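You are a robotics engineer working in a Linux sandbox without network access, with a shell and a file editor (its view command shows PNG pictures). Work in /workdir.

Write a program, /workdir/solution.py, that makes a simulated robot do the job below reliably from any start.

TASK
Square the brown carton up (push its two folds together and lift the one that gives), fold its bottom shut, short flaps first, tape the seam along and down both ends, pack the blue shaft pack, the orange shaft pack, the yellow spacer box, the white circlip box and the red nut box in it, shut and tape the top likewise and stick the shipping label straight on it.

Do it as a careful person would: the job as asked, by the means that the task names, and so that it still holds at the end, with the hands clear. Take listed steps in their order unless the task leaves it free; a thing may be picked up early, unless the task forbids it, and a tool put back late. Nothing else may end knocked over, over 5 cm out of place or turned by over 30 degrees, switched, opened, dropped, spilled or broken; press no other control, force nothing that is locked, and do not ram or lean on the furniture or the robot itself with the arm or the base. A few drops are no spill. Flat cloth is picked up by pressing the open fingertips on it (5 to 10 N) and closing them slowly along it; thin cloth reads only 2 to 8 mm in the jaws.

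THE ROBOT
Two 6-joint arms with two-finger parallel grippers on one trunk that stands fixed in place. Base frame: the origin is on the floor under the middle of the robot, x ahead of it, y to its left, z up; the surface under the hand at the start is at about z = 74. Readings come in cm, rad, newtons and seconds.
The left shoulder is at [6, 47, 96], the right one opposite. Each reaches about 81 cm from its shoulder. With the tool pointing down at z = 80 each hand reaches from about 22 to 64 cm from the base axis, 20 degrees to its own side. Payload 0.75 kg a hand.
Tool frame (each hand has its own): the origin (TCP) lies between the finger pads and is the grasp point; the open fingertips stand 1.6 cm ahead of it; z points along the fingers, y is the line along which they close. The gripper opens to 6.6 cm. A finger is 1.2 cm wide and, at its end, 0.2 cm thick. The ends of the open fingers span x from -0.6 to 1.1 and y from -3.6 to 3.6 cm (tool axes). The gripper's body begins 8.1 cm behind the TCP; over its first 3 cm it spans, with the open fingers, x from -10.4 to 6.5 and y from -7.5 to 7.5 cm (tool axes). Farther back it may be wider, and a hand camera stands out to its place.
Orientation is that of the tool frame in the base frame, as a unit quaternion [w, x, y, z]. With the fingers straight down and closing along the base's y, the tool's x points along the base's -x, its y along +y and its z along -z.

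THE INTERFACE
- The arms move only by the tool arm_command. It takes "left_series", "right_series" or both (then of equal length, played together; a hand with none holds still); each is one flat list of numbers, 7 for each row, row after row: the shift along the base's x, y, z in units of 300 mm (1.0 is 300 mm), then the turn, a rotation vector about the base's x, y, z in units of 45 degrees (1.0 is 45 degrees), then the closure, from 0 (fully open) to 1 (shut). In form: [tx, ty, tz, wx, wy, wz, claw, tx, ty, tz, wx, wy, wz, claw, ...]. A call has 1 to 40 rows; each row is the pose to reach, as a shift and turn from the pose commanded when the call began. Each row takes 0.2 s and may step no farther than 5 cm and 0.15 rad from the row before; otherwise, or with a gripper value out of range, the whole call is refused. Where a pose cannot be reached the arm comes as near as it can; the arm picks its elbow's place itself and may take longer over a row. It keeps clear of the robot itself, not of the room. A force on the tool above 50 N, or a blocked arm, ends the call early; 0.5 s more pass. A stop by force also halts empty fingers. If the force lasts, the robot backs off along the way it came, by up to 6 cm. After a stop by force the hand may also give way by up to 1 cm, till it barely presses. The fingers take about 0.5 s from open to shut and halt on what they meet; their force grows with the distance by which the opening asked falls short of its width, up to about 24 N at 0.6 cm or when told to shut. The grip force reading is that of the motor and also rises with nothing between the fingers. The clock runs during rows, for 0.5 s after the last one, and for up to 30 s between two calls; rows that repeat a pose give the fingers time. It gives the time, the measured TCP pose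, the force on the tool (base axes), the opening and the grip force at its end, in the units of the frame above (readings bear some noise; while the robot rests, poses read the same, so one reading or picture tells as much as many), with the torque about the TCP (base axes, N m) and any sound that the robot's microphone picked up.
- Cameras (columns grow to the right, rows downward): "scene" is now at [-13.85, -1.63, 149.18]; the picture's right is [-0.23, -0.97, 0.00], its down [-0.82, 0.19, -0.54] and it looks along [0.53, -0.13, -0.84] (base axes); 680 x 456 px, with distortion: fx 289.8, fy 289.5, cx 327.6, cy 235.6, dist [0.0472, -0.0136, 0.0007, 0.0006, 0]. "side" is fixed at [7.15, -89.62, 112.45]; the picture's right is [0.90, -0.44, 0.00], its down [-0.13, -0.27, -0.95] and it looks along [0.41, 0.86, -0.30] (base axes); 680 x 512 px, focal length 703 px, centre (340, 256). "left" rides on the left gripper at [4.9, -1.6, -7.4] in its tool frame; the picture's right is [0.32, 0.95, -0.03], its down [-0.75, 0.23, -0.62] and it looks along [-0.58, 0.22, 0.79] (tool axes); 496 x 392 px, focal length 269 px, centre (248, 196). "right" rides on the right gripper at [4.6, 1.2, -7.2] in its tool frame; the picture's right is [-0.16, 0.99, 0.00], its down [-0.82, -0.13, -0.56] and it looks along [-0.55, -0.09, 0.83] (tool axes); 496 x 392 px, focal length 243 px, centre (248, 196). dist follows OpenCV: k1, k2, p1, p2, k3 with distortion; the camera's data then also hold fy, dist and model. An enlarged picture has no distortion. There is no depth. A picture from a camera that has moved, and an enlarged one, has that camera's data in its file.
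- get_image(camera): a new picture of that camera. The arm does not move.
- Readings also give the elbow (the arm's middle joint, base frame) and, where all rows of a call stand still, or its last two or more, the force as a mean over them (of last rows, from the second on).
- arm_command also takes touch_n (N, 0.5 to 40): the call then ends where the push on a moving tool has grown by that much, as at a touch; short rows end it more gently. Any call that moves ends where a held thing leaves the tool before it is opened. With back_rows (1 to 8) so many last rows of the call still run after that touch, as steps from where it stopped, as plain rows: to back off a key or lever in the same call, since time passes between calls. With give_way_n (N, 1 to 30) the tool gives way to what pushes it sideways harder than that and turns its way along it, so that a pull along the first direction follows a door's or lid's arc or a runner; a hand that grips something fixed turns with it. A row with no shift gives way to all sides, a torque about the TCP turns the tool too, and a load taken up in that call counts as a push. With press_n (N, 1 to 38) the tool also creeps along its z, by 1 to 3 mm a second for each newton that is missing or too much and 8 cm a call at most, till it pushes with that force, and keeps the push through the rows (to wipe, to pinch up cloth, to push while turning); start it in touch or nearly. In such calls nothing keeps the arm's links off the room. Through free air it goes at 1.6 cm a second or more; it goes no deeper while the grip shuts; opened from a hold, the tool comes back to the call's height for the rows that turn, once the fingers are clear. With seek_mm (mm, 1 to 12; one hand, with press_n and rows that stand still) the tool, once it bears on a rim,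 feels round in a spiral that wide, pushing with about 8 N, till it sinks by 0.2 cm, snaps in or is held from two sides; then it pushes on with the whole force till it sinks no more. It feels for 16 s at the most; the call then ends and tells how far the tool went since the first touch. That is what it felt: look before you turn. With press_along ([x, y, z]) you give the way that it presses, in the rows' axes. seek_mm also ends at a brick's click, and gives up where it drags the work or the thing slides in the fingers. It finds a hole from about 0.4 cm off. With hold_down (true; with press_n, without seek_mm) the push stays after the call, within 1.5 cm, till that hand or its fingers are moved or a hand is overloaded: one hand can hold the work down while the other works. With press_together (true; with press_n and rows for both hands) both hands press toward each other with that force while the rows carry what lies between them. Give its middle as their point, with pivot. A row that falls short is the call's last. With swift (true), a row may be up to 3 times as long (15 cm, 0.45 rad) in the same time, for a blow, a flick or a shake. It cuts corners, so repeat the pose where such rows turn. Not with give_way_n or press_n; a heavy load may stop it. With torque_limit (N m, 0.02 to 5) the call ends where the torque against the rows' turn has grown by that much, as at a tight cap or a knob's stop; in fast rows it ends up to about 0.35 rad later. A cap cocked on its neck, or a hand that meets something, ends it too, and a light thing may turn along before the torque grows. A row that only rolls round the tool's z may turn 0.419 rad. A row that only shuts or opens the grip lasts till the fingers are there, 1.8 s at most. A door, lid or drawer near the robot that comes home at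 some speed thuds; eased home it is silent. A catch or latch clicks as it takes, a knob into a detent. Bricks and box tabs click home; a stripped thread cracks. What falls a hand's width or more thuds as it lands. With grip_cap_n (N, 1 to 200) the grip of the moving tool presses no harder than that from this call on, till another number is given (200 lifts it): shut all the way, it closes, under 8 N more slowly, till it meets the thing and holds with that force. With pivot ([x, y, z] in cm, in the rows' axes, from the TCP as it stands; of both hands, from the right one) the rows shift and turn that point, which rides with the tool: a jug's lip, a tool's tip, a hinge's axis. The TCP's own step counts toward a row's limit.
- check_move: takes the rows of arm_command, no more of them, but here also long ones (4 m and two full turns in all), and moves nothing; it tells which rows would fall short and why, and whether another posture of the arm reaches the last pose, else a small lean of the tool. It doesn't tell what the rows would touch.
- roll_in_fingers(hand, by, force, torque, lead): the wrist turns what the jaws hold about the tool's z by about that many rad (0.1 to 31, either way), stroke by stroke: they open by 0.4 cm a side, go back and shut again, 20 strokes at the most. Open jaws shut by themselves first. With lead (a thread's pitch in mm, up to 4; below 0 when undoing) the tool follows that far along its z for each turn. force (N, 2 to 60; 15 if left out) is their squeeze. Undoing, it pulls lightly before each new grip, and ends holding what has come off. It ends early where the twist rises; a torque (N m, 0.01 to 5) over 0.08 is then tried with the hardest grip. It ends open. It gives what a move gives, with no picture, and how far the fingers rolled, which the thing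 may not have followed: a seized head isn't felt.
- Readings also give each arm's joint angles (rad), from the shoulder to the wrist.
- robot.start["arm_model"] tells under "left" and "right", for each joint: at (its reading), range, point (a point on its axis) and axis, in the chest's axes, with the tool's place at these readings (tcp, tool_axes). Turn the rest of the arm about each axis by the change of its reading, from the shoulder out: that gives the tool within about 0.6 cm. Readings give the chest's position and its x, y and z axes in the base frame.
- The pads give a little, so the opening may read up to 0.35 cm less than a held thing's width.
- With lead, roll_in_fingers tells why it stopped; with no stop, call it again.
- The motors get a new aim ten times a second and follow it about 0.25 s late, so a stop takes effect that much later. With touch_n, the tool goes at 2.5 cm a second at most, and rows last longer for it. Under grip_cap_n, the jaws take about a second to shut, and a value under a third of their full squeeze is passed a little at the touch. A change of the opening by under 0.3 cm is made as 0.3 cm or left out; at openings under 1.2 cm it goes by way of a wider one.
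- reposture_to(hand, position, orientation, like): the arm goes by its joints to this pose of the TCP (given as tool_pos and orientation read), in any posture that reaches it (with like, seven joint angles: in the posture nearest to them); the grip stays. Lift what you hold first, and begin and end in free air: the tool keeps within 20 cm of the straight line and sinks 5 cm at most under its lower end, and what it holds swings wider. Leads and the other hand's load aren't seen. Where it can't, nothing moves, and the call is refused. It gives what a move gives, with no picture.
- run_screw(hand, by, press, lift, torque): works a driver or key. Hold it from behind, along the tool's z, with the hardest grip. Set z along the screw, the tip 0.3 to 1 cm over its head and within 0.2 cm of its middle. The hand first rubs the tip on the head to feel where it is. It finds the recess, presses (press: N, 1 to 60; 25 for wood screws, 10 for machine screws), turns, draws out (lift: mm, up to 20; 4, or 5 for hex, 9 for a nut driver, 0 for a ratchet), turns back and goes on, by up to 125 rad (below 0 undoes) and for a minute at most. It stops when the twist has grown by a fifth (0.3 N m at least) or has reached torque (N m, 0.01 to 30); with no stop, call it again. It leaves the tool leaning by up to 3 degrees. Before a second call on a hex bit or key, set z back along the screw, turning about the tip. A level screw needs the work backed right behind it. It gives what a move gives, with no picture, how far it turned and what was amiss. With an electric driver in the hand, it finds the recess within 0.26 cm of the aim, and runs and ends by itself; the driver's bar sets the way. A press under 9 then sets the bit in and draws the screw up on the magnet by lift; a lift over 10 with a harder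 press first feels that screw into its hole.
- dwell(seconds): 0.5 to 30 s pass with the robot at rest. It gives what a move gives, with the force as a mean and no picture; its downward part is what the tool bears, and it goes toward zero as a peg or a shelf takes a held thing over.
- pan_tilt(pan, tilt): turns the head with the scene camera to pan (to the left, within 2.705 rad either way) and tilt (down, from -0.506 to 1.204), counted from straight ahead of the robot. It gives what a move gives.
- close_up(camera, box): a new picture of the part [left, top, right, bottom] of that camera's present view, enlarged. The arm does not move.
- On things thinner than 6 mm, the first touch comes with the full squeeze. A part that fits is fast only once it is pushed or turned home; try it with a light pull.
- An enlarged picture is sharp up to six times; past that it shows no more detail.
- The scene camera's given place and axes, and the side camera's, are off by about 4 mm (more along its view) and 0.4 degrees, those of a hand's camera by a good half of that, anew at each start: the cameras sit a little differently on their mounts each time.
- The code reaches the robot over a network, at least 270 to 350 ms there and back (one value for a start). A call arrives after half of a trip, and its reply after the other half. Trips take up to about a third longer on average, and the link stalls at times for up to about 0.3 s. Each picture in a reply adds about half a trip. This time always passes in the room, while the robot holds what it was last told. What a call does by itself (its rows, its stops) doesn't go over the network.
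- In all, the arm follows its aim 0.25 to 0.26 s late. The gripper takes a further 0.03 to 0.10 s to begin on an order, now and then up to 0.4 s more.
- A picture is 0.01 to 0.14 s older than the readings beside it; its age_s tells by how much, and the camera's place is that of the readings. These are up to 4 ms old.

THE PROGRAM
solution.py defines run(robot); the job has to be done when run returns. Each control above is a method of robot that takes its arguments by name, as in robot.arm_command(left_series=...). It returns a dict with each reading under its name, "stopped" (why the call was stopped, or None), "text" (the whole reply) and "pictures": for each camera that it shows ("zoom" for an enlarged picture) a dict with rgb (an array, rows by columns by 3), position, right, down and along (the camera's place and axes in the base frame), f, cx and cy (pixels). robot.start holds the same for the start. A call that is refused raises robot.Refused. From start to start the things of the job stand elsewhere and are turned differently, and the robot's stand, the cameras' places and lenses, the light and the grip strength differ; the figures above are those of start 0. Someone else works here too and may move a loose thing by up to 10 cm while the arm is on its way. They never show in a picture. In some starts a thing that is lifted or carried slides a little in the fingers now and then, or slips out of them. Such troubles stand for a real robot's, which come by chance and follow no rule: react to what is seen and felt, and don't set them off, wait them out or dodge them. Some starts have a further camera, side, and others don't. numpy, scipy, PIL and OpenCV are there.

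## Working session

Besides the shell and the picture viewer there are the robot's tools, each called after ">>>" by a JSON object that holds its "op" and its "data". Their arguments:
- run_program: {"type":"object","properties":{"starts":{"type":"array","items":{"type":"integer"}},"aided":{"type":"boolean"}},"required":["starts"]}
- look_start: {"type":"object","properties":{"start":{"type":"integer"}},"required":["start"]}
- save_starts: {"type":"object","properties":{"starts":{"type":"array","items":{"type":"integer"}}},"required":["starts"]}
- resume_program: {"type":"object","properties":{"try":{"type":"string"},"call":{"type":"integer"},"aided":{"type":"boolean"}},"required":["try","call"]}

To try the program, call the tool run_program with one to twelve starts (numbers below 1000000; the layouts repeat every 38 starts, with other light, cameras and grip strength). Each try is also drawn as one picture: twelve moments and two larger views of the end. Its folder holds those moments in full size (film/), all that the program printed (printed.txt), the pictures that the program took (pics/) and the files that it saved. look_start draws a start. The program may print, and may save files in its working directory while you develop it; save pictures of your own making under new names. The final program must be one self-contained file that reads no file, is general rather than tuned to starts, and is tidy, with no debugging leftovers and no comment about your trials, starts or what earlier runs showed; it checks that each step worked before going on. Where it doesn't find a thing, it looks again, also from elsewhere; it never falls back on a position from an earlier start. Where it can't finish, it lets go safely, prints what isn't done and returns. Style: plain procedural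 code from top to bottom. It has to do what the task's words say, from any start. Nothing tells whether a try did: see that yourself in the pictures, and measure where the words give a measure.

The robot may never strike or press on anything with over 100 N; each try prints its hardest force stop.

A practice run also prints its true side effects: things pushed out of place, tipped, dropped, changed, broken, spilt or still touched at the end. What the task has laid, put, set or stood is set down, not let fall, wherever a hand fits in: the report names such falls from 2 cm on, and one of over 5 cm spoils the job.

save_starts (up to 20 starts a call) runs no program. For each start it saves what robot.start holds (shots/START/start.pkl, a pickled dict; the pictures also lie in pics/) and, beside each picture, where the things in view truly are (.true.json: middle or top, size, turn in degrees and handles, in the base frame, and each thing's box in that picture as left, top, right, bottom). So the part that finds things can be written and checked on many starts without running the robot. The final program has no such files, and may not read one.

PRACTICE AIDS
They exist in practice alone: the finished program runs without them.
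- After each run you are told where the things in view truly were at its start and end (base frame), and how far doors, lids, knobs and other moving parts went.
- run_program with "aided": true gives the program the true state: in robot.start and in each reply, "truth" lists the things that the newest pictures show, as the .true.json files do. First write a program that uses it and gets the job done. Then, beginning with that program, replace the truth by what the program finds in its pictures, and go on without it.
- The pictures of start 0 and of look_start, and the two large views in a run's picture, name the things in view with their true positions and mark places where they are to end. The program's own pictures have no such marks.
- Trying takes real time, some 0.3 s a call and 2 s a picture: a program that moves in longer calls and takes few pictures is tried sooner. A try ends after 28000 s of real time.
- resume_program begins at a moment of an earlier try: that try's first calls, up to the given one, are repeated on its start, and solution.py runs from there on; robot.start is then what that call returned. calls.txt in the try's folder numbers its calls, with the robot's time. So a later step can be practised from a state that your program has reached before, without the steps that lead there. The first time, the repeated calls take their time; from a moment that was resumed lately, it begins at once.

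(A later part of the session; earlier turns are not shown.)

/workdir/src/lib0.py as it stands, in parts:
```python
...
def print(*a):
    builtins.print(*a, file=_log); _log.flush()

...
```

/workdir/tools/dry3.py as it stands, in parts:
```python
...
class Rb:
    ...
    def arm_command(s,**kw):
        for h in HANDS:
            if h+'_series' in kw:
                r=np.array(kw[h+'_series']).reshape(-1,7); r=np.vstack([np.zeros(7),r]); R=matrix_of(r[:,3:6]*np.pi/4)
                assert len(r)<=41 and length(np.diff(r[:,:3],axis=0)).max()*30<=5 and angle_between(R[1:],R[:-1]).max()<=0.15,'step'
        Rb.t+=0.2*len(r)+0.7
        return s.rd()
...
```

```bash
cd /workdir && cat tools/pc.py; for s in 271828; do awk '{printf "%s:%s:%s ", $1, int($2), substr($4,1,5)}' runs/136_start$s/calls.txt | cut -c1-9000; done; ls runs/136_start271828/pics | grep png | tr '\n' ' ' | cut -c1-3000
```

```text
# pc.py RUN cols scale call... : pictures taken at these calls
import sys,glob,cv2,numpy as np
d='/workdir/runs/'+sys.argv[1]; cols=int(sys.argv[2]); sc=float(sys.argv[3])
calls=[int(l.split()[0]) for l in open(d+'/calls.txt') if l[0].isdigit() and l.split()[3] in ('close_up','get_image')]
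pics=sorted((f for f in glob.glob(d+'/pics/*.png') if not f.split('/')[-1].startswith('000')),key=lambda f:int(f.split('/')[-1].split('_')[0]))
print(len(calls),len(pics)); m=dict(zip(calls[::-1],pics[::-1])); ims=[]
for c in map(int,sys.argv[4:]):
    i=cv2.resize(cv2.imread(m[c]),(int(680*sc),int(455*sc)),interpolation=cv2.INTER_AREA); cv2.putText(i,str(c),(5,22),0,0.7,(0,255,255),2); ims.append(i)
ims+=[0*ims[0]]*(-len(ims)%cols)
cv2.imwrite('/workdir/v/a.png',np.vstack([np.hstack(ims[k:k+cols]) for k in range(0,len(ims),cols)]))
1:0:repos 2:2:repos 3:5:arm_c 4:8:arm_c 5:10:pan_t 6:10:get_i 7:11:close 8:11:close 9:12:close 10:17:close 11:22:close 12:23:close 13:24:close 14:25:close 15:26:close 16:27:close 17:37:close 18:38:get_i 19:42:arm_c 20:42:close 21:44:arm_c 22:45:close 23:48:arm_c 24:48:close 25:51:arm_c 26:51:close 27:57:arm_c 28:57:close 29:59:arm_c 30:60:close 31:62:arm_c 32:63:close 33:65:arm_c 34:66:close 35:69:arm_c 36:69:close 37:71:arm_c 38:72:close 39:76:arm_c 40:76:close 41:78:arm_c 42:79:close 43:82:arm_c 44:82:close 45:85:arm_c 46:85:close 47:90:arm_c 48:90:close 49:93:arm_c 50:93:close 51:96:arm_c 52:96:close 53:98:arm_c 54:99:close 55:103:arm_c 56:103:close 57:106:arm_c 58:106:close 59:109:arm_c 60:109:close 61:111:arm_c 62:112:close 63:119:arm_c 64:119:close 65:121:arm_c 66:122:close 67:128:arm_c 68:131:arm_c 69:131:close 70:134:arm_c 71:134:close 72:137:arm_c 73:137:close 74:140:arm_c 75:140:close 76:143:arm_c 77:144:close 78:146:arm_c 79:146:close 80:150:arm_c 81:151:close 82:153:arm_c 83:153:close 84:160:arm_c 85:161:close 86:163:arm_c 87:163:close 88:168:arm_c 89:169:close 90:171:arm_c 91:171:close 92:175:arm_c 93:176:close 94:178:arm_c 95:178:close 96:181:arm_c 97:181:close 98:183:arm_c 99:184:close 100:189:arm_c 101:189:close 102:191:arm_c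 103:192:close 104:196:arm_c 105:196:close 106:199:arm_c 107:199:close 108:205:arm_c 109:205:close 110:207:arm_c 111:208:close 112:217:arm_c 113:224:arm_c 114:225:close 115:227:arm_c 116:227:close 117:234:arm_c 118:238:arm_c 119:238:close 120:245:arm_c 121:246:arm_c 122:248:arm_c 123:250:arm_c 124:251:arm_c 125:257:arm_c 126:257:close 127:258:close 128:259:close 129:260:close 130:261:close 131:262:close 132:262:close 133:263:close 134:263:close 135:265:close 136:265:close 137:266:close 138:267:close 139:268:close 140:269:close 141:275:arm_c 142:280:arm_c 143:281:arm_c 144:282:close 145:284:arm_c 146:286:arm_c 147:289:arm_c 148:289:close 149:292:arm_c 150:297:arm_c 151:301:arm_c 152:302:close 153:307:arm_c 154:313:arm_c 155:313:close 156:319:arm_c 157:323:dwell 158:328:arm_c 159:330:arm_c 160:332:arm_c 161:333:arm_c 162:335:arm_c 163:339:arm_c 164:340:arm_c 165:342:arm_c 166:343:arm_c 167:345:arm_c 168:346:arm_c 169:348:arm_c 170:349:close 171:359:arm_c 172:366:arm_c 173:367:close 174:368:arm_c 175:371:arm_c 176:372:arm_c 177:380:arm_c 178:381:arm_c 179:384:arm_c 180:386:arm_c 181:387:close 182:387:close 183:389:arm_c 184:391:arm_c 185:391:close 186:393:arm_c 187:395:arm_c 188:397:arm_c 189:402:arm_c 190:403:arm_c 191:405:arm_c 192:407:arm_c 193:408:close 194:408:close 195:416:arm_c 196:421:arm_c 197:421:close 198:430:arm_c 199:432:arm_c 200:435:arm_c 201:439:arm_c 202:441:arm_c 203:441:close 204:446:arm_c 205:447:arm_c 206:452:arm_c 207:456:arm_c 208:456:close 209:459:arm_c 210:461:arm_c 211:463:arm_c 212:464:close 213:469:arm_c 214:473:arm_c 215:475:arm_c 216:477:arm_c 217:479:arm_c 218:481:arm_c 219:483:arm_c 220:483:close 221:489:arm_c 222:490:close 223:492:arm_c 224:494:arm_c 225:496:arm_c 226:498:arm_c 227:505:arm_c 228:506:close 229:506:close 230:513:arm_c 231:513:get_i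 232:515:arm_c 233:516:get_i 234:518:arm_c 235:520:arm_c 236:522:arm_c 237:526:arm_c 238:534:arm_c 239:534:close 240:540:arm_c 241:541:close 242:541:close 243:543:arm_c 244:545:arm_c 245:547:arm_c 246:549:arm_c 247:551:arm_c 248:557:arm_c 249:557:close 250:559:arm_c 251:561:arm_c 252:562:arm_c 253:567:arm_c 254:569:arm_c 255:571:arm_c 256:575:arm_c 257:577:arm_c 258:579:arm_c 259:580:arm_c 260:581:close 261:581:close 262:583:arm_c 263:585:arm_c 264:590:arm_c 265:594:arm_c 266:600:arm_c 267:601:close 268:602:arm_c 269:604:arm_c 270:606:arm_c 271:608:arm_c 272:612:arm_c 273:614:arm_c 274:615:close 275:620:arm_c 276:621:arm_c 277:623:arm_c 278:629:arm_c 279:638:arm_c 280:640:arm_c 281:643:arm_c 282:645:arm_c 283:646:arm_c 284:647:arm_c 285:649:arm_c 286:651:arm_c 287:653:arm_c 288:659:arm_c 289:659:close 290:664:close 291:664:close 292:673:arm_c 293:673:get_i 294:682:arm_c 295:687:arm_c 296:696:arm_c 297:696:close 298:698:arm_c 299:700:arm_c 300:702:arm_c 301:703:arm_c 302:708:arm_c 303:709:arm_c 304:711:arm_c 305:714:arm_c 306:714:close 307:724:arm_c 308:728:arm_c 309:733:arm_c 310:735:arm_c 311:735:close 312:737:arm_c 313:739:arm_c 314:741:arm_c 315:743:arm_c 316:752:arm_c 317:755:arm_c 318:758:arm_c 319:760:arm_c 320:763:arm_c 321:763:close 322:764:close 323:769:arm_c 324:774:arm_c 325:774:close 326:783:arm_c 327:788:arm_c 328:794:arm_c 329:800:arm_c 330:800:close 331:801:close 332:802:close 333:803:close 334:803:close 335:805:close 336:810:arm_c 337:810:get_i 338:812:arm_c 339:813:get_i 340:815:arm_c 341:817:arm_c 342:819:arm_c 343:825:arm_c 344:827:arm_c 345:828:arm_c 346:830:arm_c 347:830:get_i 348:833:arm_c 349:833:get_i 350:835:arm_c 351:836:get_i 352:838:arm_c 353:840:arm_c 354:842:arm_c 355:845:arm_c 356:852:arm_c 357:852:close 358:853:close 359:858:arm_c 360:860:arm_c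 361:861:arm_c 362:863:arm_c 363:865:arm_c 364:869:arm_c 365:875:arm_c 366:875:close 367:876:close 368:877:close 369:877:close 370:878:close 371:883:arm_c 372:884:get_i 373:886:arm_c 374:886:get_i 375:888:arm_c 376:890:arm_c 377:893:arm_c 378:900:arm_c 379:901:arm_c 380:903:arm_c 381:904:arm_c 382:905:get_i 383:907:arm_c 384:907:get_i 385:909:arm_c 386:910:get_i 387:912:arm_c 388:914:arm_c 389:917:arm_c 390:919:arm_c 391:926:arm_c 392:927:close 393:927:close 394:933:arm_c 395:935:arm_c 396:937:arm_c 397:939:arm_c 398:941:arm_c 399:945:arm_c 400:950:arm_c 401:950:close 402:951:close 403:955:arm_c 404:955:get_i 405:957:arm_c 406:958:get_i 407:960:arm_c 408:963:arm_c 409:965:arm_c 410:967:arm_c 411:970:arm_c 412:972:arm_c 413:975:arm_c 414:983:arm_c 415:983:close 416:984:close 417:988:arm_c 418:991:arm_c 419:992:arm_c 420:995:arm_c 421:996:arm_c 422:1000:arm_c 423:1006:arm_c 424:1006:close 425:1007:close 426:1011:arm_c 427:1011:get_i 428:1014:arm_c 429:1014:get_i 430:1017:arm_c 431:1019:arm_c 432:1021:arm_c 433:1024:arm_c 434:1026:arm_c 435:1028:arm_c 436:1031:arm_c 437:1037:arm_c 438:1037:close 439:1038:close 440:1042:arm_c 441:1044:arm_c 442:1046:arm_c 443:1049:arm_c 444:1050:arm_c 445:1054:arm_c 446:1058:arm_c 447:1059:close 448:1059:close 449:1063:arm_c 450:1064:get_i 451:1066:arm_c 452:1066:get_i 453:1068:arm_c 454:1070:arm_c 455:1073:arm_c 456:1075:arm_c 457:1077:arm_c 458:1079:arm_c 459:1082:arm_c 460:1088:arm_c 461:1089:close 462:1089:close 463:1094:arm_c 464:1096:arm_c 465:1098:arm_c 466:1100:arm_c 467:1102:arm_c 468:1105:arm_c 469:1110:arm_c 470:1115:arm_c 471:1119:arm_c 472:1120:close 473:1122:arm_c 474:1124:arm_c 475:1125:arm_c 476:1130:arm_c 477:1131:arm_c 478:1134:arm_c 479:1136:arm_c 480:1136:close 481:1137:close 482:1146:arm_c 483:1151:arm_c 484:1151:close 485:1161:arm_c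 486:1164:arm_c 487:1169:arm_c 488:1171:arm_c 489:1171:close 490:1175:arm_c 491:1177:arm_c 492:1182:arm_c 493:1185:arm_c 494:1187:arm_c 495:1188:arm_c 496:1188:close 497:1191:arm_c 498:1193:arm_c 499:1195:arm_c 500:1195:close 501:1201:arm_c 502:1202:repos 503:1206:arm_c 504:1207:arm_c 505:1209:arm_c 506:1211:arm_c 507:1213:arm_c 508:1215:arm_c 509:1215:close 510:1222:arm_c 511:1224:repos 512:1224:close 513:1226:arm_c 514:1228:arm_c 515:1230:arm_c 516:1232:arm_c 517:1238:arm_c 518:1239:close 519:1240:close 520:1246:arm_c 521:1246:get_i 522:1248:arm_c 523:1249:get_i 524:1251:arm_c 525:1253:arm_c 526:1255:arm_c 527:1260:arm_c 528:1267:arm_c 529:1267:close 530:1273:arm_c 531:1274:close 532:1274:close 533:1276:arm_c 534:1278:arm_c 535:1280:arm_c 536:1282:arm_c 537:1289:arm_c 538:1289:close 539:1290:arm_c 540:1292:arm_c 541:1294:arm_c 542:1299:arm_c 543:1301:arm_c 544:1303:arm_c 545:1307:arm_c 546:1309:arm_c 547:1311:arm_c 548:1313:arm_c 549:1313:close 550:1314:close 551:1315:arm_c 552:1317:arm_c 553:1318:arm_c 554:1324:arm_c 555:1328:arm_c 556:1334:arm_c 557:1334:close 558:1336:arm_c 559:1337:arm_c 560:1340:arm_c 561:1342:arm_c 562:1345:arm_c 563:1347:arm_c 564:1348:close 565:1353:arm_c 566:1354:arm_c 567:1356:arm_c 568:1361:arm_c 569:1369:arm_c 570:1371:arm_c 571:1373:arm_c 572:1374:arm_c 573:1375:arm_c 574:1377:arm_c 575:1379:arm_c 576:1381:arm_c 577:1387:arm_c 578:1388:close 579:1392:close 580:1393:close 581:1398:arm_c 582:1399:get_i 583:1404:arm_c 584:1404:close 585:1405:close 586:1406:close 587:1412:arm_c 588:1416:arm_c 589:1416:get_i 590:1420:arm_c 591:1422:arm_c 592:1427:arm_c 593:1434:arm_c 594:1442:arm_c 595:1442:close 596:1443:close 597:1449:arm_c 598:1453:arm_c 599:1461:arm_c 600:1463:arm_c 601:1464:arm_c 602:1467:arm_c 603:1471:arm_c 604:1478:arm_c 605:1480:arm_c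 606:1481:arm_c 607:1484:arm_c 608:1485:arm_c 609:1487:arm_c 610:1489:arm_c 611:1491:arm_c 612:1493:arm_c 613:1495:arm_c 614:1496:arm_c 615:1504:arm_c 616:1504:close 617:1505:close 
000_left.png 000_right.png 000_scene.png 000_side.png 007_scene.png 008_zoom.png 009_zoom.png 010_zoom.png 011_zoom.png 013_zoom.png 014_zoom.png 016_zoom.png 017_zoom.png 018_zoom.png 019_zoom.png 020_zoom.png 022_scene.png 024_zoom.png 027_zoom.png 029_zoom.png 032_zoom.png 035_zoom.png 037_zoom.png 040_zoom.png 042_zoom.png 045_zoom.png 047_zoom.png 050_zoom.png 052_zoom.png 055_zoom.png 057_zoom.png 060_zoom.png 062_zoom.png 065_zoom.png 067_zoom.png 070_zoom.png 072_zoom.png 075_zoom.png 077_zoom.png 080_zoom.png 082_zoom.png 086_zoom.png 088_zoom.png 091_zoom.png 093_zoom.png 095_zoom.png 098_zoom.png 100_zoom.png 102_zoom.png 105_zoom.png 107_zoom.png 109_zoom.png 112_zoom.png 114_zoom.png 116_zoom.png 119_zoom.png 121_zoom.png 123_zoom.png 126_zoom.png 128_zoom.png 130_zoom.png 133_zoom.png 135_zoom.png 139_zoom.png 141_zoom.png 145_zoom.png 153_zoom.png 154_zoom.png 155_zoom.png 157_zoom.png 158_zoom.png 159_zoom.png 160_zoom.png 161_zoom.png 162_zoom.png 163_zoom.png 164_zoom.png 165_zoom.png 166_zoom.png 167_zoom.png 168_zoom.png 173_zoom.png 177_zoom.png 182_zoom.png 186_zoom.png 203_zoom.png 206_zoom.png 215_zoom.png 216_zoom.png 220_zoom.png 228_zoom.png 229_zoom.png 233_zoom.png 240_zoom.png 245_zoom.png 250_zoom.png 258_zoom.png 261_zoom.png 267_zoom.png 268_zoom.png 270_right.png 272_right.png 279_zoom.png 281_zoom.png 282_zoom.png 290_zoom.png 302_zoom.png 303_zoom.png 309_zoom.png 317_zoom.png 333_zoom.png 334_zoom.png 335_zoom.png 337_right.png 342_zoom.png 351_zoom.png 357_zoom.png 368_zoom.png 369_zoom.png 372_zoom.png 377_zoom.png 378_zoom.png 379_zoom.png 380_zoom.png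 382_zoom.png 383_zoom.png 385_left.png 387_left.png 395_left.png 397_left.png 399_left.png 406_zoom.png 407_zoom.png 415_zoom.png 416_zoom.png 417_zoom.png 418_zoom.png 419_zoom.png 421_right.png 423_right.png 432_right.png 434_right.png 436_right.png 442_zoom.png 443_zoom.png 452_zoom.png 453_zoom.png 455_left.png 457_left.png 466_zoom.png 467_zoom.png 476_zoom.png 477_zoom.png 479_left.png 481_left.png 490_zoom.png 491_zoom.png 499_zoom.png 500_zoom.png 503_left.png 505_left.png 514_zoom.png 515_zoom.png 526_zoom.png 534_zoom.png 535_zoom.png 538_zoom.png 543_zoom.png 551_zoom.png 555_zoom.png 564_zoom.png 567_zoom.png 573_zoom.png 574_zoom.png 577_right.png 579_right.png 585_zoom.png 587_zoom.png 588_zoom.png 594_zoom.png 606_zoom.png 607_zoom.png 614_zoom.png 621_zoom.png 636_zoom.png 637_zoom.png 638_zoom.png 640_right.png 642_zoom.png 643_zoom.png 644_zoom.png 647_left.png 653_zoom.png 654_zoom.png 675_zoom.png 676_zoom.png 
```

View /workdir/runs/136_start271828/film.png

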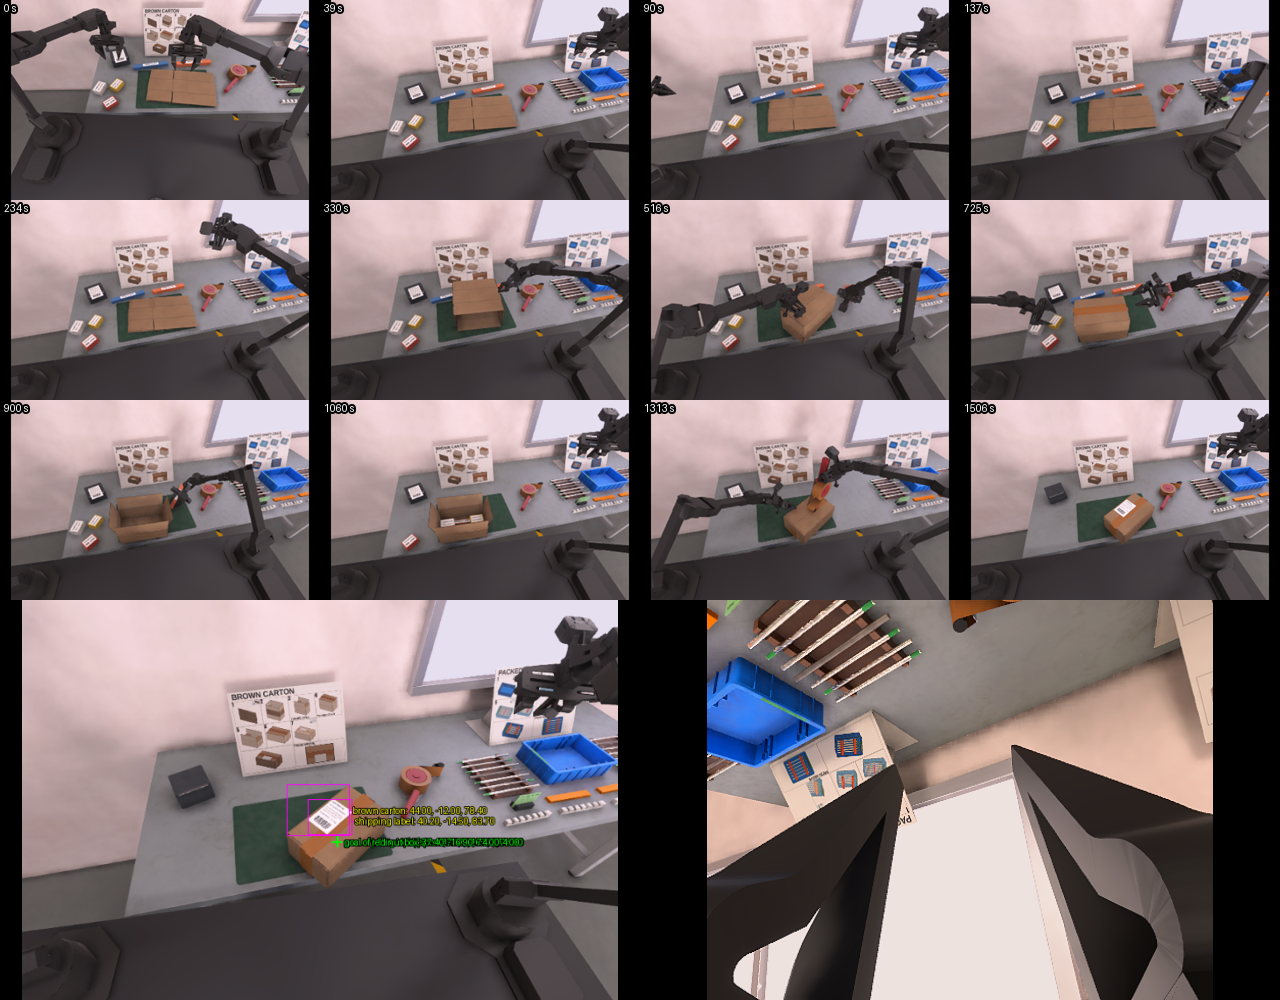

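```bash
cd /workdir && cat > solution.py <<'E'
def run(robot):
    s = robot.start
    for h in ("left", "right"): print(h, *[s[f"{h}_{k}"] for k in ("tool_pos", "orientation", "wrist_force", "wrist_torque", "width", "finger_force")])
    print(s["stopped"], s["text"][-300:])
    robot.get_image(camera="right")
    robot.close_up(camera="scene", box=[280, 140, 480, 274])
E
cp solution.py exp/probe2.py; grep -n "def set_jaws" -A16 prog/a_core.py
```

```text
528:def set_jaws(opening, hands, force=200):
529-    rows = 5 if force < 24 else 3
530-    move(hold=rows, options={"grip_cap_n": force}, **{hand: [shifted(hand, 0, opening)] for hand in hands})
531-
532-
533-def exert(**pushes):
534-    """Lets hands that touch something push on it with these forces."""
535-    move(hold=4, push=pushes, **{hand: [pose_sent(hand)] for hand in pushes})
536-
537-
538-def joint_line(corners, step):
539-    corners = np.array(corners)
540-    return between(corners, split_steps(np.abs(np.diff(corners, axis=0) * [1.5, 1.5, 1.2, 1, 1, 1]).max(1) / step))
541-
542-
543-def raised(hand, joints, up, back):
544-    """A posture with the wrist higher and nearer to the shoulder, and the hand turned much as before."""
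```

>>> {"op": "resume_program", "data": {"try": "136_start271828", "call": 381}}

```text
start 271828: the program ran to its end; ended at 906 s after 2 calls; force stops 0; side effects: none; picture: runs/137_start271828/film.png
truly, at the start (base frame, cm): brown carton middle [45.3, -5.0, 73.4], turned -94.0 degrees; blue shaft pack middle [61.6, 8.1, 74.4], turned -77.0 degrees; brown carton inside top [40.8, -4.7, 81.6], turned -94.0 degrees; orange shaft pack middle [65.4, -22.2, 74.4], turned -82.0 degrees; yellow spacer box middle [42.4, 28.3, 75.0], turned -28.0 degrees; white circlip box middle [39.8, 38.7, 75.0], turned -16.0 degrees; red nut box middle [29.1, 29.7, 75.0], turned 133.0 degrees; shipping label middle [63.6, 29.4, 80.5], turned -68.0 degrees; brown carton front bottom flap middle [36.1, -4.4, 73.4], turned to 0.0 degrees (shut 90.0, open 0.0); brown carton back bottom flap middle [35.1, -20.3, 74.3], turned to 0.0 degrees (shut 90.0, open 0.0); brown carton left bottom flap middle [36.9, 1.1, 74.1], turned to 0.0 degrees (shut 90.0, open 0.0); brown carton back wall middle [44.2, -20.9, 74.3], turned to 178.0 degrees (shut 90.0, open 0.0); brown carton left wall middle [45.6, 0.5, 74.1], turned to 2.0 degrees (shut 90.0, open 0.0); label feeder middle [66.0, 30.4, 76.8], turned -68.0 degrees; brown carton right bottom flap middle [35.2, -25.9, 73.7], turned to -0.0 degrees (shut 90.0, open 0.0); brown carton right wall middle [43.9, -26.5, 73.7], turned to 2.0 degrees (shut 90.0, open 0.0)
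truly, at the end (base frame, cm): brown carton middle [43.4, -0.2, 78.4], turned -89.0 degrees; blue shaft pack middle [32.5, 0.0, 75.3], turned -91.0 degrees; brown carton inside top [35.2, -0.4, 74.0], turned -89.0 degrees; orange shaft pack middle [57.1, -27.0, 74.6], turned -32.0 degrees; yellow spacer box middle [42.3, 28.3, 75.0], turned -28.0 degrees; white circlip box middle [39.8, 38.7, 75.0], turned -16.0 degrees; red nut box middle [29.1, 29.7, 75.0], turned 133.0 degrees; shipping label middle [63.6, 29.4, 80.5], turned -68.0 degrees; brown carton right wall middle [35.4, -13.8, 78.4], turned to 92.0 degrees (shut 90.0, open 0.0); brown carton right top flap middle [35.4, -14.8, 87.0], turned to -15.3 degrees (shut 90.0, open 0.0); brown carton right bottom flap middle [35.5, -9.7, 73.8], turned to 89.8 degrees (shut 90.0, open 0.0); red tape gun middle [53.9, -48.4, 75.9], turned -41.0 degrees; brown carton front top flap middle [44.1, -0.2, 87.5], turned to -9.7 degrees (shut 90.0, open 0.0); brown carton front bottom flap middle [39.4, -0.3, 73.4], turned to 90.1 degrees (shut 90.0, open 0.0); brown carton back bottom flap middle [31.1, 0.1, 73.4], turned to 90.1 degrees (shut 90.0, open 0.0); brown carton back wall middle [27.1, 0.1, 78.4], turned to 88.0 degrees (shut 90.0, open 0.0)
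truly, parts that move: brown carton front bottom flap turns from 90 (shut) to 0 (open) degrees: 0 at the start, -0.3 to 90.3 on the way, 90.1 at the end; brown carton back bottom flap turns from 90 (shut) to 0 (open) degrees: 0 at the start, -0.5 to 90.3 on the way, 90.1 at the end; brown carton left bottom flap turns from 90 (shut) to 0 (open) degrees: 0 at the start, -13.3 to 101.7 on the way, 89.8 at the end; brown carton back wall turns from 90 (shut) to 0 (open) degrees: 178 at the start, 45 to 178 on the way, 88 at the end; brown carton left wall turns from 90 (shut) to 0 (open) degrees: 2 at the start, 2 to 106.6 on the way, 92 at the end; brown carton right bottom flap turns from 90 (shut) to 0 (open) degrees: -0 at the start, -9.9 to 108.7 on the way, 89.8 at the end; brown carton right wall turns from 90 (shut) to 0 (open) degrees: 2 at the start, 2 to 135 on the way, 92 at the end; brown carton front top flap turns from 90 (shut) to 0 (open) degrees: 0 at the start, -9.7 to 1.1 on the way, -9.7 at the end
left [35.58, 54.57, 118.08] [0.289, -0.121, 0.949, 0.039] [6.0, 1.2, 7.7] [-0.08, 0.27, -0.02] 4.08 0.0
right [48.08, -25.41, 81.2] [-0.262, 0.931, -0.217, -0.13] [9.4, 3.8, -6.3] [0.02, -0.18, -0.12] 5.48 0.1
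None right_joint angles: [0.236, 0.635, 0.0, 1.616, 0.716, 1.019, -2.875]
right_elbow: [27.99, -41.69, 116.61]
right joints allow a turn about the tool's z of: [5.934, -0.175]
chest position: [-0.0, -0.0, 96.0]
chest axes: [[1.0, 0.0, 0.0], [0.0, 1.0, 0.0], [0.0, 0.0, 1.0]]
head pan, tilt: [-0.15, 0.852]
```

>>> {"op": "resume_program", "data": {"try": "136_start271828", "call": 400}}

```text
start 271828: the program ran to its end; ended at 952 s after 2 calls; force stops 0; side effects: ct shafts orange broken; picture: runs/138_start271828/film.png
truly, at the start (base frame, cm): brown carton middle [45.3, -5.0, 73.4], turned -94.0 degrees; blue shaft pack middle [61.6, 8.1, 74.4], turned -77.0 degrees; brown carton inside top [40.8, -4.7, 81.6], turned -94.0 degrees; orange shaft pack middle [65.4, -22.2, 74.4], turned -82.0 degrees; yellow spacer box middle [42.4, 28.3, 75.0], turned -28.0 degrees; white circlip box middle [39.8, 38.7, 75.0], turned -16.0 degrees; red nut box middle [29.1, 29.7, 75.0], turned 133.0 degrees; shipping label middle [63.6, 29.4, 80.5], turned -68.0 degrees; brown carton front bottom flap middle [36.1, -4.4, 73.4], turned to 0.0 degrees (shut 90.0, open 0.0); brown carton back bottom flap middle [35.1, -20.3, 74.3], turned to 0.0 degrees (shut 90.0, open 0.0); brown carton left bottom flap middle [36.9, 1.1, 74.1], turned to 0.0 degrees (shut 90.0, open 0.0); brown carton back wall middle [44.2, -20.9, 74.3], turned to 178.0 degrees (shut 90.0, open 0.0); brown carton left wall middle [45.6, 0.5, 74.1], turned to 2.0 degrees (shut 90.0, open 0.0); label feeder middle [66.0, 30.4, 76.8], turned -68.0 degrees; brown carton right bottom flap middle [35.2, -25.9, 73.7], turned to -0.0 degrees (shut 90.0, open 0.0); brown carton right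 wall middle [43.9, -26.5, 73.7], turned to 2.0 degrees (shut 90.0, open 0.0)
truly, at the end (base frame, cm): brown carton middle [43.5, -0.2, 78.4], turned -89.0 degrees; orange shaft pack middle [37.7, -0.2, 75.3], turned -91.0 degrees; yellow spacer box middle [42.3, 28.3, 75.0], turned -28.0 degrees; white circlip box middle [39.8, 38.7, 75.0], turned -16.0 degrees; red nut box middle [29.1, 29.7, 75.0], turned 133.0 degrees; shipping label middle [63.6, 29.4, 80.5], turned -68.0 degrees
truly, parts that move: brown carton front bottom flap turns from 90 (shut) to 0 (open) degrees: 0 at the start, 0 to 90.1 on the way, 90.1 at the end; brown carton back bottom flap turns from 90 (shut) to 0 (open) degrees: 0 at the start, 0 to 90.1 on the way, 90.1 at the end; brown carton left bottom flap turns from 90 (shut) to 0 (open) degrees: 0 at the start, 0 to 89.8 on the way, 89.8 at the end; brown carton back wall turns from 90 (shut) to 0 (open) degrees: 178 at the start, 88 to 178 on the way, 88 at the end; brown carton left wall turns from 90 (shut) to 0 (open) degrees: 2 at the start, 2 to 92 on the way, 92 at the end; brown carton right bottom flap turns from 90 (shut) to 0 (open) degrees: -0 at the start, -0 to 89.8 on the way, 89.8 at the end; brown carton right wall turns from 90 (shut) to 0 (open) degrees: 2 at the start, 2 to 92 on the way, 92 at the end; brown carton right top flap turns from 90 (shut) to 0 (open) degrees: -15.3 at the start, -15.3 to -15.3 on the way, -15.3 at the end
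left [35.57, 54.57, 118.07] [0.289, -0.121, 0.949, 0.039] [5.8, 1.2, 7.4] [-0.08, 0.26, -0.02] 4.08 0.0
right [35.47, -54.45, 118.15] [0.29, 0.118, 0.949, -0.036] [6.2, 0.1, 5.6] [-0.01, 0.16, 0.01] 3.92 0.1
None ght_joint angles: [-0.246, -0.501, 0.0, 1.749, -0.002, 1.302, 0.002]
right_elbow: [-2.91, -44.79, 125.21]
right joints allow a turn about the tool's z of: [2.967, -2.967]
chest position: [-0.0, -0.0, 96.0]
chest axes: [[1.0, 0.0, 0.0], [0.0, 1.0, 0.0], [0.0, 0.0, 1.0]]
head pan, tilt: [-0.15, 0.852]
```

>>> {"op": "resume_program", "data": {"try": "136_start271828", "call": 393}}

```text
start 271828: the program ran to its end; ended at 929 s after 2 calls; force stops 0; side effects: ct shafts orange broken; ct shafts orange is still touched; picture: runs/139_start271828/film.png
truly, at the start (base frame, cm): brown carton middle [45.3, -5.0, 73.4], turned -94.0 degrees; blue shaft pack middle [61.6, 8.1, 74.4], turned -77.0 degrees; brown carton inside top [40.8, -4.7, 81.6], turned -94.0 degrees; orange shaft pack middle [65.4, -22.2, 74.4], turned -82.0 degrees; yellow spacer box middle [42.4, 28.3, 75.0], turned -28.0 degrees; white circlip box middle [39.8, 38.7, 75.0], turned -16.0 degrees; red nut box middle [29.1, 29.7, 75.0], turned 133.0 degrees; shipping label middle [63.6, 29.4, 80.5], turned -68.0 degrees; brown carton front bottom flap middle [36.1, -4.4, 73.4], turned to 0.0 degrees (shut 90.0, open 0.0); brown carton back bottom flap middle [35.1, -20.3, 74.3], turned to 0.0 degrees (shut 90.0, open 0.0); brown carton left bottom flap middle [36.9, 1.1, 74.1], turned to 0.0 degrees (shut 90.0, open 0.0); brown carton back wall middle [44.2, -20.9, 74.3], turned to 178.0 degrees (shut 90.0, open 0.0); brown carton left wall middle [45.6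, 0.5, 74.1], turned to 2.0 degrees (shut 90.0, open 0.0); label feeder middle [66.0, 30.4, 76.8], turned -68.0 degrees; brown carton right bottom flap middle [35.2, -25.9, 73.7], turned to -0.0 degrees (shut 90.0, open 0.0); brown carton right wall middle [43.9, -26.5, 73.7], turned to 2.0 degrees (shut 90.0, open 0.0)
truly, at the end (base frame, cm): brown carton middle [43.4, -0.2, 78.4], turned -89.0 degrees; blue shaft pack middle [32.5, 0.0, 75.3], turned -91.0 degrees; brown carton inside top [35.2, -0.4, 74.0], turned -89.0 degrees; orange shaft pack middle [37.8, -0.3, 97.1], turned -88.0 degrees; yellow spacer box middle [42.3, 28.3, 75.0], turned -28.0 degrees; white circlip box middle [39.8, 38.7, 75.0], turned -16.0 degrees; red nut box middle [29.1, 29.7, 75.0], turned 133.0 degrees; shipping label middle [63.6, 29.4, 80.5], turned -68.0 degrees; brown carton front top flap middle [44.1, -0.2, 87.5], turned to -9.7 degrees (shut 90.0, open 0.0); brown carton back top flap middle [26.4, 0.1, 87.5], turned to -9.2 degrees (shut 90.0, open 0.0); brown carton right top flap middle [35.4, -14.8, 87.0], turned to -15.3 degrees (shut 90.0, open 0.0); brown carton left top flap middle [35.1, 14.7, 87.0], turned to -15.3 degrees (shut 90.0, open 0.0); brown carton back wall middle [27.1, 0.1, 78.4], turned to 88.0 degrees (shut 90.0, open 0.0); brown carton right wall middle [35.4, -13.8, 78.4], turned to 92.0 degrees (shut 90.0, open 0.0); brown carton left wall middle [35.0, 13.6, 78.4], turned to 92.0 degrees (shut 90.0, open 0.0); brown carton front bottom flap middle [39.4, -0.3, 73.4], turned to 90.1 degrees (shut 90.0, open 0.0)
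truly, parts that move: brown carton front bottom flap turns from 90 (shut) to 0 (open) degrees: 0 at the start, 0 to 90.1 on the way, 90.1 at the end; brown carton back bottom flap turns from 90 (shut) to 0 (open) degrees: 0 at the start, 0 to 90.1 on the way, 90.1 at the end; brown carton left bottom flap turns from 90 (shut) to 0 (open) degrees: 0 at the start, 0 to 89.8 on the way, 89.8 at the end; brown carton back wall turns from 90 (shut) to 0 (open) degrees: 178 at the start, 88 to 178 on the way, 88 at the end; brown carton left wall turns from 90 (shut) to 0 (open) degrees: 2 at the start, 2 to 92 on the way, 92 at the end; brown carton right bottom flap turns from 90 (shut) to 0 (open) degrees: -0 at the start, -0 to 89.8 on the way, 89.8 at the end; brown carton right wall turns from 90 (shut) to 0 (open) degrees: 2 at the start, 2 to 92 on the way, 92 at the end; brown carton right top flap turns from 90 (shut) to 0 (open) degrees: -15.3 at the start, -15.3 to -15.3 on the way, -15.3 at the end
left [35.57, 54.57, 118.07] [0.289, -0.121, 0.949, 0.039] [5.9, 1.2, 7.6] [-0.08, 0.27, -0.02] 4.08 0.0
right [37.67, -0.17, 97.89] [-0.062, 0.727, -0.679, 0.078] [1.8, 3.5, -1.7] [0.16, -0.01, 0.07] 2.8 21.3
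None 2.77 times; it has an f, cx and cy of its own
```

>>> {"op": "resume_program", "data": {"try": "136_start271828", "call": 388}}

```text
start 271828: the program ran to its end; ended at 916 s after 2 calls; force stops 0; side effects: ct shafts orange broken; ct shafts orange is still touched; picture: runs/140_start271828/film.png
truly, at the start (base frame, cm): brown carton middle [45.3, -5.0, 73.4], turned -94.0 degrees; blue shaft pack middle [61.6, 8.1, 74.4], turned -77.0 degrees; brown carton inside top [40.8, -4.7, 81.6], turned -94.0 degrees; orange shaft pack middle [65.4, -22.2, 74.4], turned -82.0 degrees; yellow spacer box middle [42.4, 28.3, 75.0], turned -28.0 degrees; white circlip box middle [39.8, 38.7, 75.0], turned -16.0 degrees; red nut box middle [29.1, 29.7, 75.0], turned 133.0 degrees; shipping label middle [63.6, 29.4, 80.5], turned -68.0 degrees; brown carton front bottom flap middle [36.1, -4.4, 73.4], turned to 0.0 degrees (shut 90.0, open 0.0); brown carton back bottom flap middle [35.1, -20.3, 74.3], turned to 0.0 degrees (shut 90.0, open 0.0); brown carton left bottom flap middle [36.9, 1.1, 74.1], turned to 0.0 degrees (shut 90.0, open 0.0); brown carton back wall middle [44.2, -20.9, 74.3], turned to 178.0 degrees (shut 90.0, open 0.0); brown carton left wall middle [45.6, 0.5, 74.1], turned to 2.0 degrees (shut 90.0, open 0.0); label feeder middle [66.0, 30.4, 76.8], turned -68.0 degrees; brown carton right bottom flap middle [35.2, -25.9, 73.7], turned to -0.0 degrees (shut 90.0, open 0.0); brown carton right wall middle [43.9, -26.5, 73.7], turned to 2.0 degrees (shut 90.0, open 0.0)
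truly, at the end (base frame, cm): brown carton middle [43.4, -0.2, 78.4], turned -89.0 degrees; orange shaft pack middle [57.4, -26.6, 74.6], turned -33.0 degrees; yellow spacer box middle [42.3, 28.3, 75.0], turned -28.0 degrees; white circlip box middle [39.8, 38.7, 75.0], turned -16.0 degrees; red nut box middle [29.1, 29.7, 75.0], turned 133.0 degrees; shipping label middle [63.6, 29.4, 80.5], turned -68.0 degrees; red tape gun middle [53.9, -48.4, 75.9], turned -41.0 degrees; brown carton right wall middle [35.4, -13.8, 78.4], turned to 92.0 degrees (shut 90.0, open 0.0); brown carton right top flap middle [35.4, -14.8, 87.0], turned to -15.3 degrees (shut 90.0, open 0.0); brown carton right bottom flap middle [35.5, -9.7, 73.8], turned to 89.8 degrees (shut 90.0, open 0.0); brown carton front bottom flap middle [39.4, -0.3, 73.4], turned to 90.1 degrees (shut 90.0, open 0.0); brown carton front top flap middle [44.1, -0.2, 87.5], turned to -9.7 degrees (shut 90.0, open 0.0); leaflet middle [83.4, -7.2, 86.3], turned -86.0 degrees; brown carton back wall middle [27.1, 0.1, 78.4], turned to 88.0 degrees (shut 90.0, open 0.0); brown carton back top flap middle [26.4, 0.1, 87.5], turned to -9.2 degrees (shut 90.0, open 0.0); brown carton left bottom flap middle [35.0, 9.5, 73.8], turned to 89.8 degrees (shut 90.0, open 0.0)
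truly, parts that move: brown carton front bottom flap turns from 90 (shut) to 0 (open) degrees: 0 at the start, 0 to 90.1 on the way, 90.1 at the end; brown carton back bottom flap turns from 90 (shut) to 0 (open) degrees: 0 at the start, 0 to 90.1 on the way, 90.1 at the end; brown carton left bottom flap turns from 90 (shut) to 0 (open) degrees: 0 at the start, 0 to 89.8 on the way, 89.8 at the end; brown carton back wall turns from 90 (shut) to 0 (open) degrees: 178 at the start, 88 to 178 on the way, 88 at the end; brown carton left wall turns from 90 (shut) to 0 (open) degrees: 2 at the start, 2 to 2 on the way, 2 at the end; brown carton right bottom flap turns from 90 (shut) to 0 (open) degrees: -0 at the start, -0 to 89.8 on the way, 89.8 at the end; brown carton right wall turns from 90 (shut) to 0 (open) degrees: 2 at the start, 2 to 92 on the way, 92 at the end; brown carton right top flap turns from 90 (shut) to 0 (open) degrees: -15.3 at the start, -15.3 to -15.3 on the way, -15.3 at the end
left [35.57, 54.57, 118.08] [0.289, -0.121, 0.949, 0.039] [5.9, 1.2, 7.7] [-0.11, 0.24, 0.01] 4.08 0.1
right [57.02, -26.66, 75.37] [-0.087, 0.958, -0.254, 0.101] [-6.9, -3.4, 3.5] [-0.16, 0.24, 0.07] 2.8 20.8
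None angles: [0.372, 0.799, 0.0, 1.415, 0.035, 0.66, -2.276]
right_elbow: [29.91, -37.69, 112.69]
right joints allow a turn about the tool's z of: [5.236, -0.698]
chest position: [-0.0, -0.0, 96.0]
chest axes: [[1.0, 0.0, 0.0], [0.0, 1.0, 0.0], [0.0, 0.0, 1.0]]
head pan, tilt: [-0.15, 0.852]
heard: crack
```

```bash
cd /workdir && cat > exp/probe3.py <<'E'
import numpy as np
def run(robot):
    s = robot.start
    h = min(("left", "right"), key=lambda h: s[h + "_tool_pos"][2])
    print(h, s[h + "_tool_pos"], s[h + "_width"], s[h + "_joint angles"])
    def go(dz, claw, **kw):
        n = max(int(abs(dz) / 0.5), 1)
        rows = [[0, 0, dz * (k + 1) / n / 30, 0, 0, 0, claw] for k in range(n)]
        rows += [rows[-1]] * (4 if dz == 0 else 3)
        return robot.arm_command(**{h + "_series": [float(v) for r in rows for v in r]}, **kw)
    def cycle(claw, **kw):
        out = []
        for dz in (3.5, 2, -2, -3.5):
            r = go(dz, claw, **kw)
            out.append((r[h + "_tool_pos"][2], r[h + "_wrist_force"][2]))
        print(out, r[h + "_width"], r[h + "_finger_force"], "crack" in r["text"])
        return np.array(out)
    claw = 1 - s[h + "_width"] / 6.6
    a = cycle(claw)
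    r = go(0, 1, grip_cap_n=12)
    print("12", r[h + "_width"], r[h + "_finger_force"], "crack" in r["text"])
    b = cycle(1, grip_cap_n=12)
    print("weight", (a - b)[:, 1].round(1), (a - b)[[0, 2], 1].mean().round(2), "sag", (a - b)[:, 0].round(2))
    for f in np.arange(13, 27, 0.5):
        r = go(0, 1, grip_cap_n=float(f))
        if "crack" in r["text"]:
            print("crack at", f, r[h + "_finger_force"]); break
    else:
        print("no crack", r[h + "_finger_force"])
E
cp exp/probe3.py solution.py; for s in 215 31415; do echo; echo == $s;  awk '$1>330 && $1<600 {printf "%s%s ", $1, substr($4,1,1)}' runs/136_start$s/calls.txt; done
```

```text
== 215
331a 332a 333c 334c 335c 336a 337c 338a 339a 340c 341a 342a 343g 344a 345g 346a 347a 348a 349a 350a 351c 352a 353c 354c 355a 356a 357a 358a 359a 360a 361c 362a 363a 364a 365a 366a 367a 368a 369a 370a 371c 372c 373a 374a 375a 376a 377a 378a 379c 380a 381a 382a 383a 384a 385a 386c 387a 388a 389a 390a 391a 392a 393a 394a 395a 396a 397a 398a 399a 400a 401a 402c 403c 404c 405a 406g 407a 408a 409a 410c 411a 412a 413a 414a 415a 416a 417a 418a 419c 420a 421a 422a 423a 424c 425a 426a 427a 428a 429a 430a 431a 432a 433a 434c 435c 436a 437a 438c 439a 440a 441a 442a 443c 444c 445c 446c 447c 448c 449a 450g 451a 452g 453a 454a 455a 456a 457a 458a 459a 460a 461a 462g 463r 464a 465c 466a 467g 468a 469g 470a 471g 472a 473a 474a 475a 476a 477a 478a 479c 480c 481c 482c 483a 484g 485a 486g 487a 488a 489a 490a 491a 492a 493a 494g 495a 496a 497g 498a 499g 500a 501a 502a 503a 504a 505c 506c 507a 508a 509a 510a 511a 512a 513a 514c 515c 516c 517c 518c 519r 520a 521g 522a 523g 524a 525a 526a 527a 528a 529a 530a 531a 532a 533a 534a 535a 536a 537a 538a 539a 540a 541a 542a 543g 544a 545g 546a 547a 548a 549a 550a 551a 552a 553g 554a 555c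 556a 557g 558a 559g 560a 561g 562a 563a 564a 565a 566a 567c 568c 569a 570a 571a 572a 573a 574a 575a 576c 577c 578a 579g 580a 581g 582a 583a 584a 585a 586a 587a 588a 589a 590a 591c 592c 593a 594a 595a 596a 597a 598a 599a 
== 31415
331a 332a 333a 334a 335a 336a 337a 338a 339c 340c 341c 342a 343g 344a 345a 346a 347c 348a 349a 350a 351a 352a 353a 354a 355a 356c 357a 358a 359a 360a 361c 362a 363a 364a 365a 366a 367a 368a 369a 370a 371c 372c 373a 374a 375c 376a 377a 378a 379a 380c 381c 382c 383c 384c 385c 386a 387g 388a 389g 390a 391a 392a 393a 394a 395a 396a 397a 398a 399g 400a 401a 402g 403a 404g 405a 406a 407a 408a 409a 410c 411c 412a 413a 414a 415a 416a 417a 418a 419c 420c 421c 422c 423c 424a 425g 426a 427g 428a 429a 430a 431a 432a 433a 434a 435g 436a 437a 438g 439a 440g 441a 442g 443a 444a 445a 446a 447a 448a 449a 450c 451c 452a 453a 454a 455a 456a 457a 458a 459c 460c 461a 462g 463a 464g 465a 466a 467a 468a 469a 470a 471a 472a 473c 474c 475a 476a 477a 478a 479a 480a 481a 482c 483c 484a 485g 486a 487g 488a 489a 490a 491a 492a 493a 494a 495a 496a 497c 498c 499a 500a 501a 502a 503a 504a 505a 506c 507c 508a 509g 510a 511g 512a 513a 514a 515a 516a 517a 518a 519a 520c 521c 522a 523a 524a 525a 526a 527a 528a 529a 530a 531c 532a 533a 534a 535a 536a 537a 538a 539c 540c 541a 542a 543c 544a 545a 546a 547a 548c 549a 550a 551a 552a 553a 554a 555c 556a 557a 558a 559c 560a 561r 562a 563a 564a 565a 566a 567a 568c 569a 570r 571c 572a 573a 574a 575a 576a 577c 578c 579a 580g 581a 582g 583a 584a 585a 586a 587a 588c 589a 590c 591c 592a 593a 594a 595a 596a 597c 598a 599a 
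```

>>> {"op": "resume_program", "data": {"try": "136_start271828", "call": 387}}

```text
start 271828: the program ran to its end; ended at 989 s after 37 calls; force stops 0; side effects: ct shafts orange is still touched; picture: runs/141_start271828/film.png
truly, at the start (base frame, cm): brown carton middle [45.3, -5.0, 73.4], turned -94.0 degrees; blue shaft pack middle [61.6, 8.1, 74.4], turned -77.0 degrees; brown carton inside top [40.8, -4.7, 81.6], turned -94.0 degrees; orange shaft pack middle [65.4, -22.2, 74.4], turned -82.0 degrees; yellow spacer box middle [42.4, 28.3, 75.0], turned -28.0 degrees; white circlip box middle [39.8, 38.7, 75.0], turned -16.0 degrees; red nut box middle [29.1, 29.7, 75.0], turned 133.0 degrees; shipping label middle [63.6, 29.4, 80.5], turned -68.0 degrees; brown carton front bottom flap middle [36.1, -4.4, 73.4], turned to 0.0 degrees (shut 90.0, open 0.0); brown carton back bottom flap middle [35.1, -20.3, 74.3], turned to 0.0 degrees (shut 90.0, open 0.0); brown carton left bottom flap middle [36.9, 1.1, 74.1], turned to 0.0 degrees (shut 90.0, open 0.0); brown carton back wall middle [44.2, -20.9, 74.3], turned to 178.0 degrees (shut 90.0, open 0.0); brown carton left wall middle [45.6, 0.5, 74.1], turned to 2.0 degrees (shut 90.0, open 0.0); label feeder middle [66.0, 30.4, 76.8], turned -68.0 degrees; brown carton right bottom flap middle [35.2, -25.9, 73.7], turned to -0.0 degrees (shut 90.0, open 0.0); brown carton right wall middle [43.9, -26.5, 73.7], turned to 2.0 degrees (shut 90.0, open 0.0)
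truly, at the end (base frame, cm): brown carton middle [43.4, -0.2, 78.4], turned -89.0 degrees; orange shaft pack middle [58.4, -25.3, 74.6], turned -32.0 degrees; yellow spacer box middle [42.3, 28.3, 75.0], turned -28.0 degrees; white circlip box middle [39.8, 38.7, 75.0], turned -16.0 degrees; red nut box middle [29.1, 29.7, 75.0], turned 133.0 degrees; shipping label middle [63.6, 29.4, 80.5], turned -68.0 degrees; red tape gun middle [53.9, -48.4, 75.9], turned -41.0 degrees; brown carton right wall middle [35.4, -13.8, 78.4], turned to 92.0 degrees (shut 90.0, open 0.0); brown carton right top flap middle [35.4, -14.8, 87.0], turned to -15.3 degrees (shut 90.0, open 0.0); brown carton right bottom flap middle [35.5, -9.7, 73.8], turned to 89.8 degrees (shut 90.0, open 0.0); brown carton front top flap middle [44.1, -0.2, 87.5], turned to -9.7 degrees (shut 90.0, open 0.0); leaflet middle [83.4, -7.2, 86.3], turned -86.0 degrees; brown carton front bottom flap middle [39.4, -0.3, 73.4], turned to 90.1 degrees (shut 90.0, open 0.0); brown carton back wall middle [27.1, 0.1, 78.4], turned to 88.0 degrees (shut 90.0, open 0.0); brown carton back top flap middle [26.4, 0.1, 87.5], turned to -9.2 degrees (shut 90.0, open 0.0); brown carton left bottom flap middle [35.0, 9.5, 73.8], turned to 89.8 degrees (shut 90.0, open 0.0)
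truly, parts that move: brown carton front bottom flap turns from 90 (shut) to 0 (open) degrees: 0 at the start, 0 to 90.1 on the way, 90.1 at the end; brown carton back bottom flap turns from 90 (shut) to 0 (open) degrees: 0 at the start, 0 to 90.1 on the way, 90.1 at the end; brown carton left bottom flap turns from 90 (shut) to 0 (open) degrees: 0 at the start, 0 to 89.8 on the way, 89.8 at the end; brown carton back wall turns from 90 (shut) to 0 (open) degrees: 178 at the start, 88 to 178 on the way, 88 at the end; brown carton left wall turns from 90 (shut) to 0 (open) degrees: 2 at the start, 2 to 2 on the way, 2 at the end; brown carton right bottom flap turns from 90 (shut) to 0 (open) degrees: -0 at the start, -0 to 89.8 on the way, 89.8 at the end; brown carton right wall turns from 90 (shut) to 0 (open) degrees: 2 at the start, 2 to 92 on the way, 92 at the end; brown carton right top flap turns from 90 (shut) to 0 (open) degrees: -15.3 at the start, -15.3 to -15.3 on the way, -15.3 at the end
right [56.97, -26.73, 75.45] 3.8 [0.372, 0.798, 0.0, 1.417, 0.028, 0.663, -2.272]
[(76.51, -6.3), (78.44, -6.4), (78.61, 1.2), (77.92, 22.6)] 3.76 0.0 False
12 0.08 0.1 False
[(77.58, -2.5), (78.63, -5.4), (78.55, 0.9), (77.43, 17.6)] 0.0 16.6 False
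weight [-3.8 -1.   0.3  5. ] -1.75 sag [-1.07 -0.19  0.06  0.49]
no crack 16.7
```

```bash
cd /workdir && grep -h "weighed" runs/1[0-2]*/log.txt | awk '{print $(NF-4), $(NF-1), $NF}' | head -3; grep -H "weighed" runs/*/log.txt | wc -l; grep -l -i "crack" runs/*/printed.txt runs/*/log.txt 2>/dev/null | head -40
```

```text
yellow 0.84 3.63
white -0.62 1.60
red -0.15 3.00
188
runs/140_start271828/printed.txt
runs/141_start271828/printed.txt
runs/105_start4/log.txt
runs/112_start4/log.txt
runs/112_start66/log.txt
runs/116_start2/log.txt
runs/116_start3/log.txt
runs/116_start4/log.txt
runs/116_start6/log.txt
runs/116_start66/log.txt
runs/116_start7/log.txt
runs/117_start39/log.txt
```

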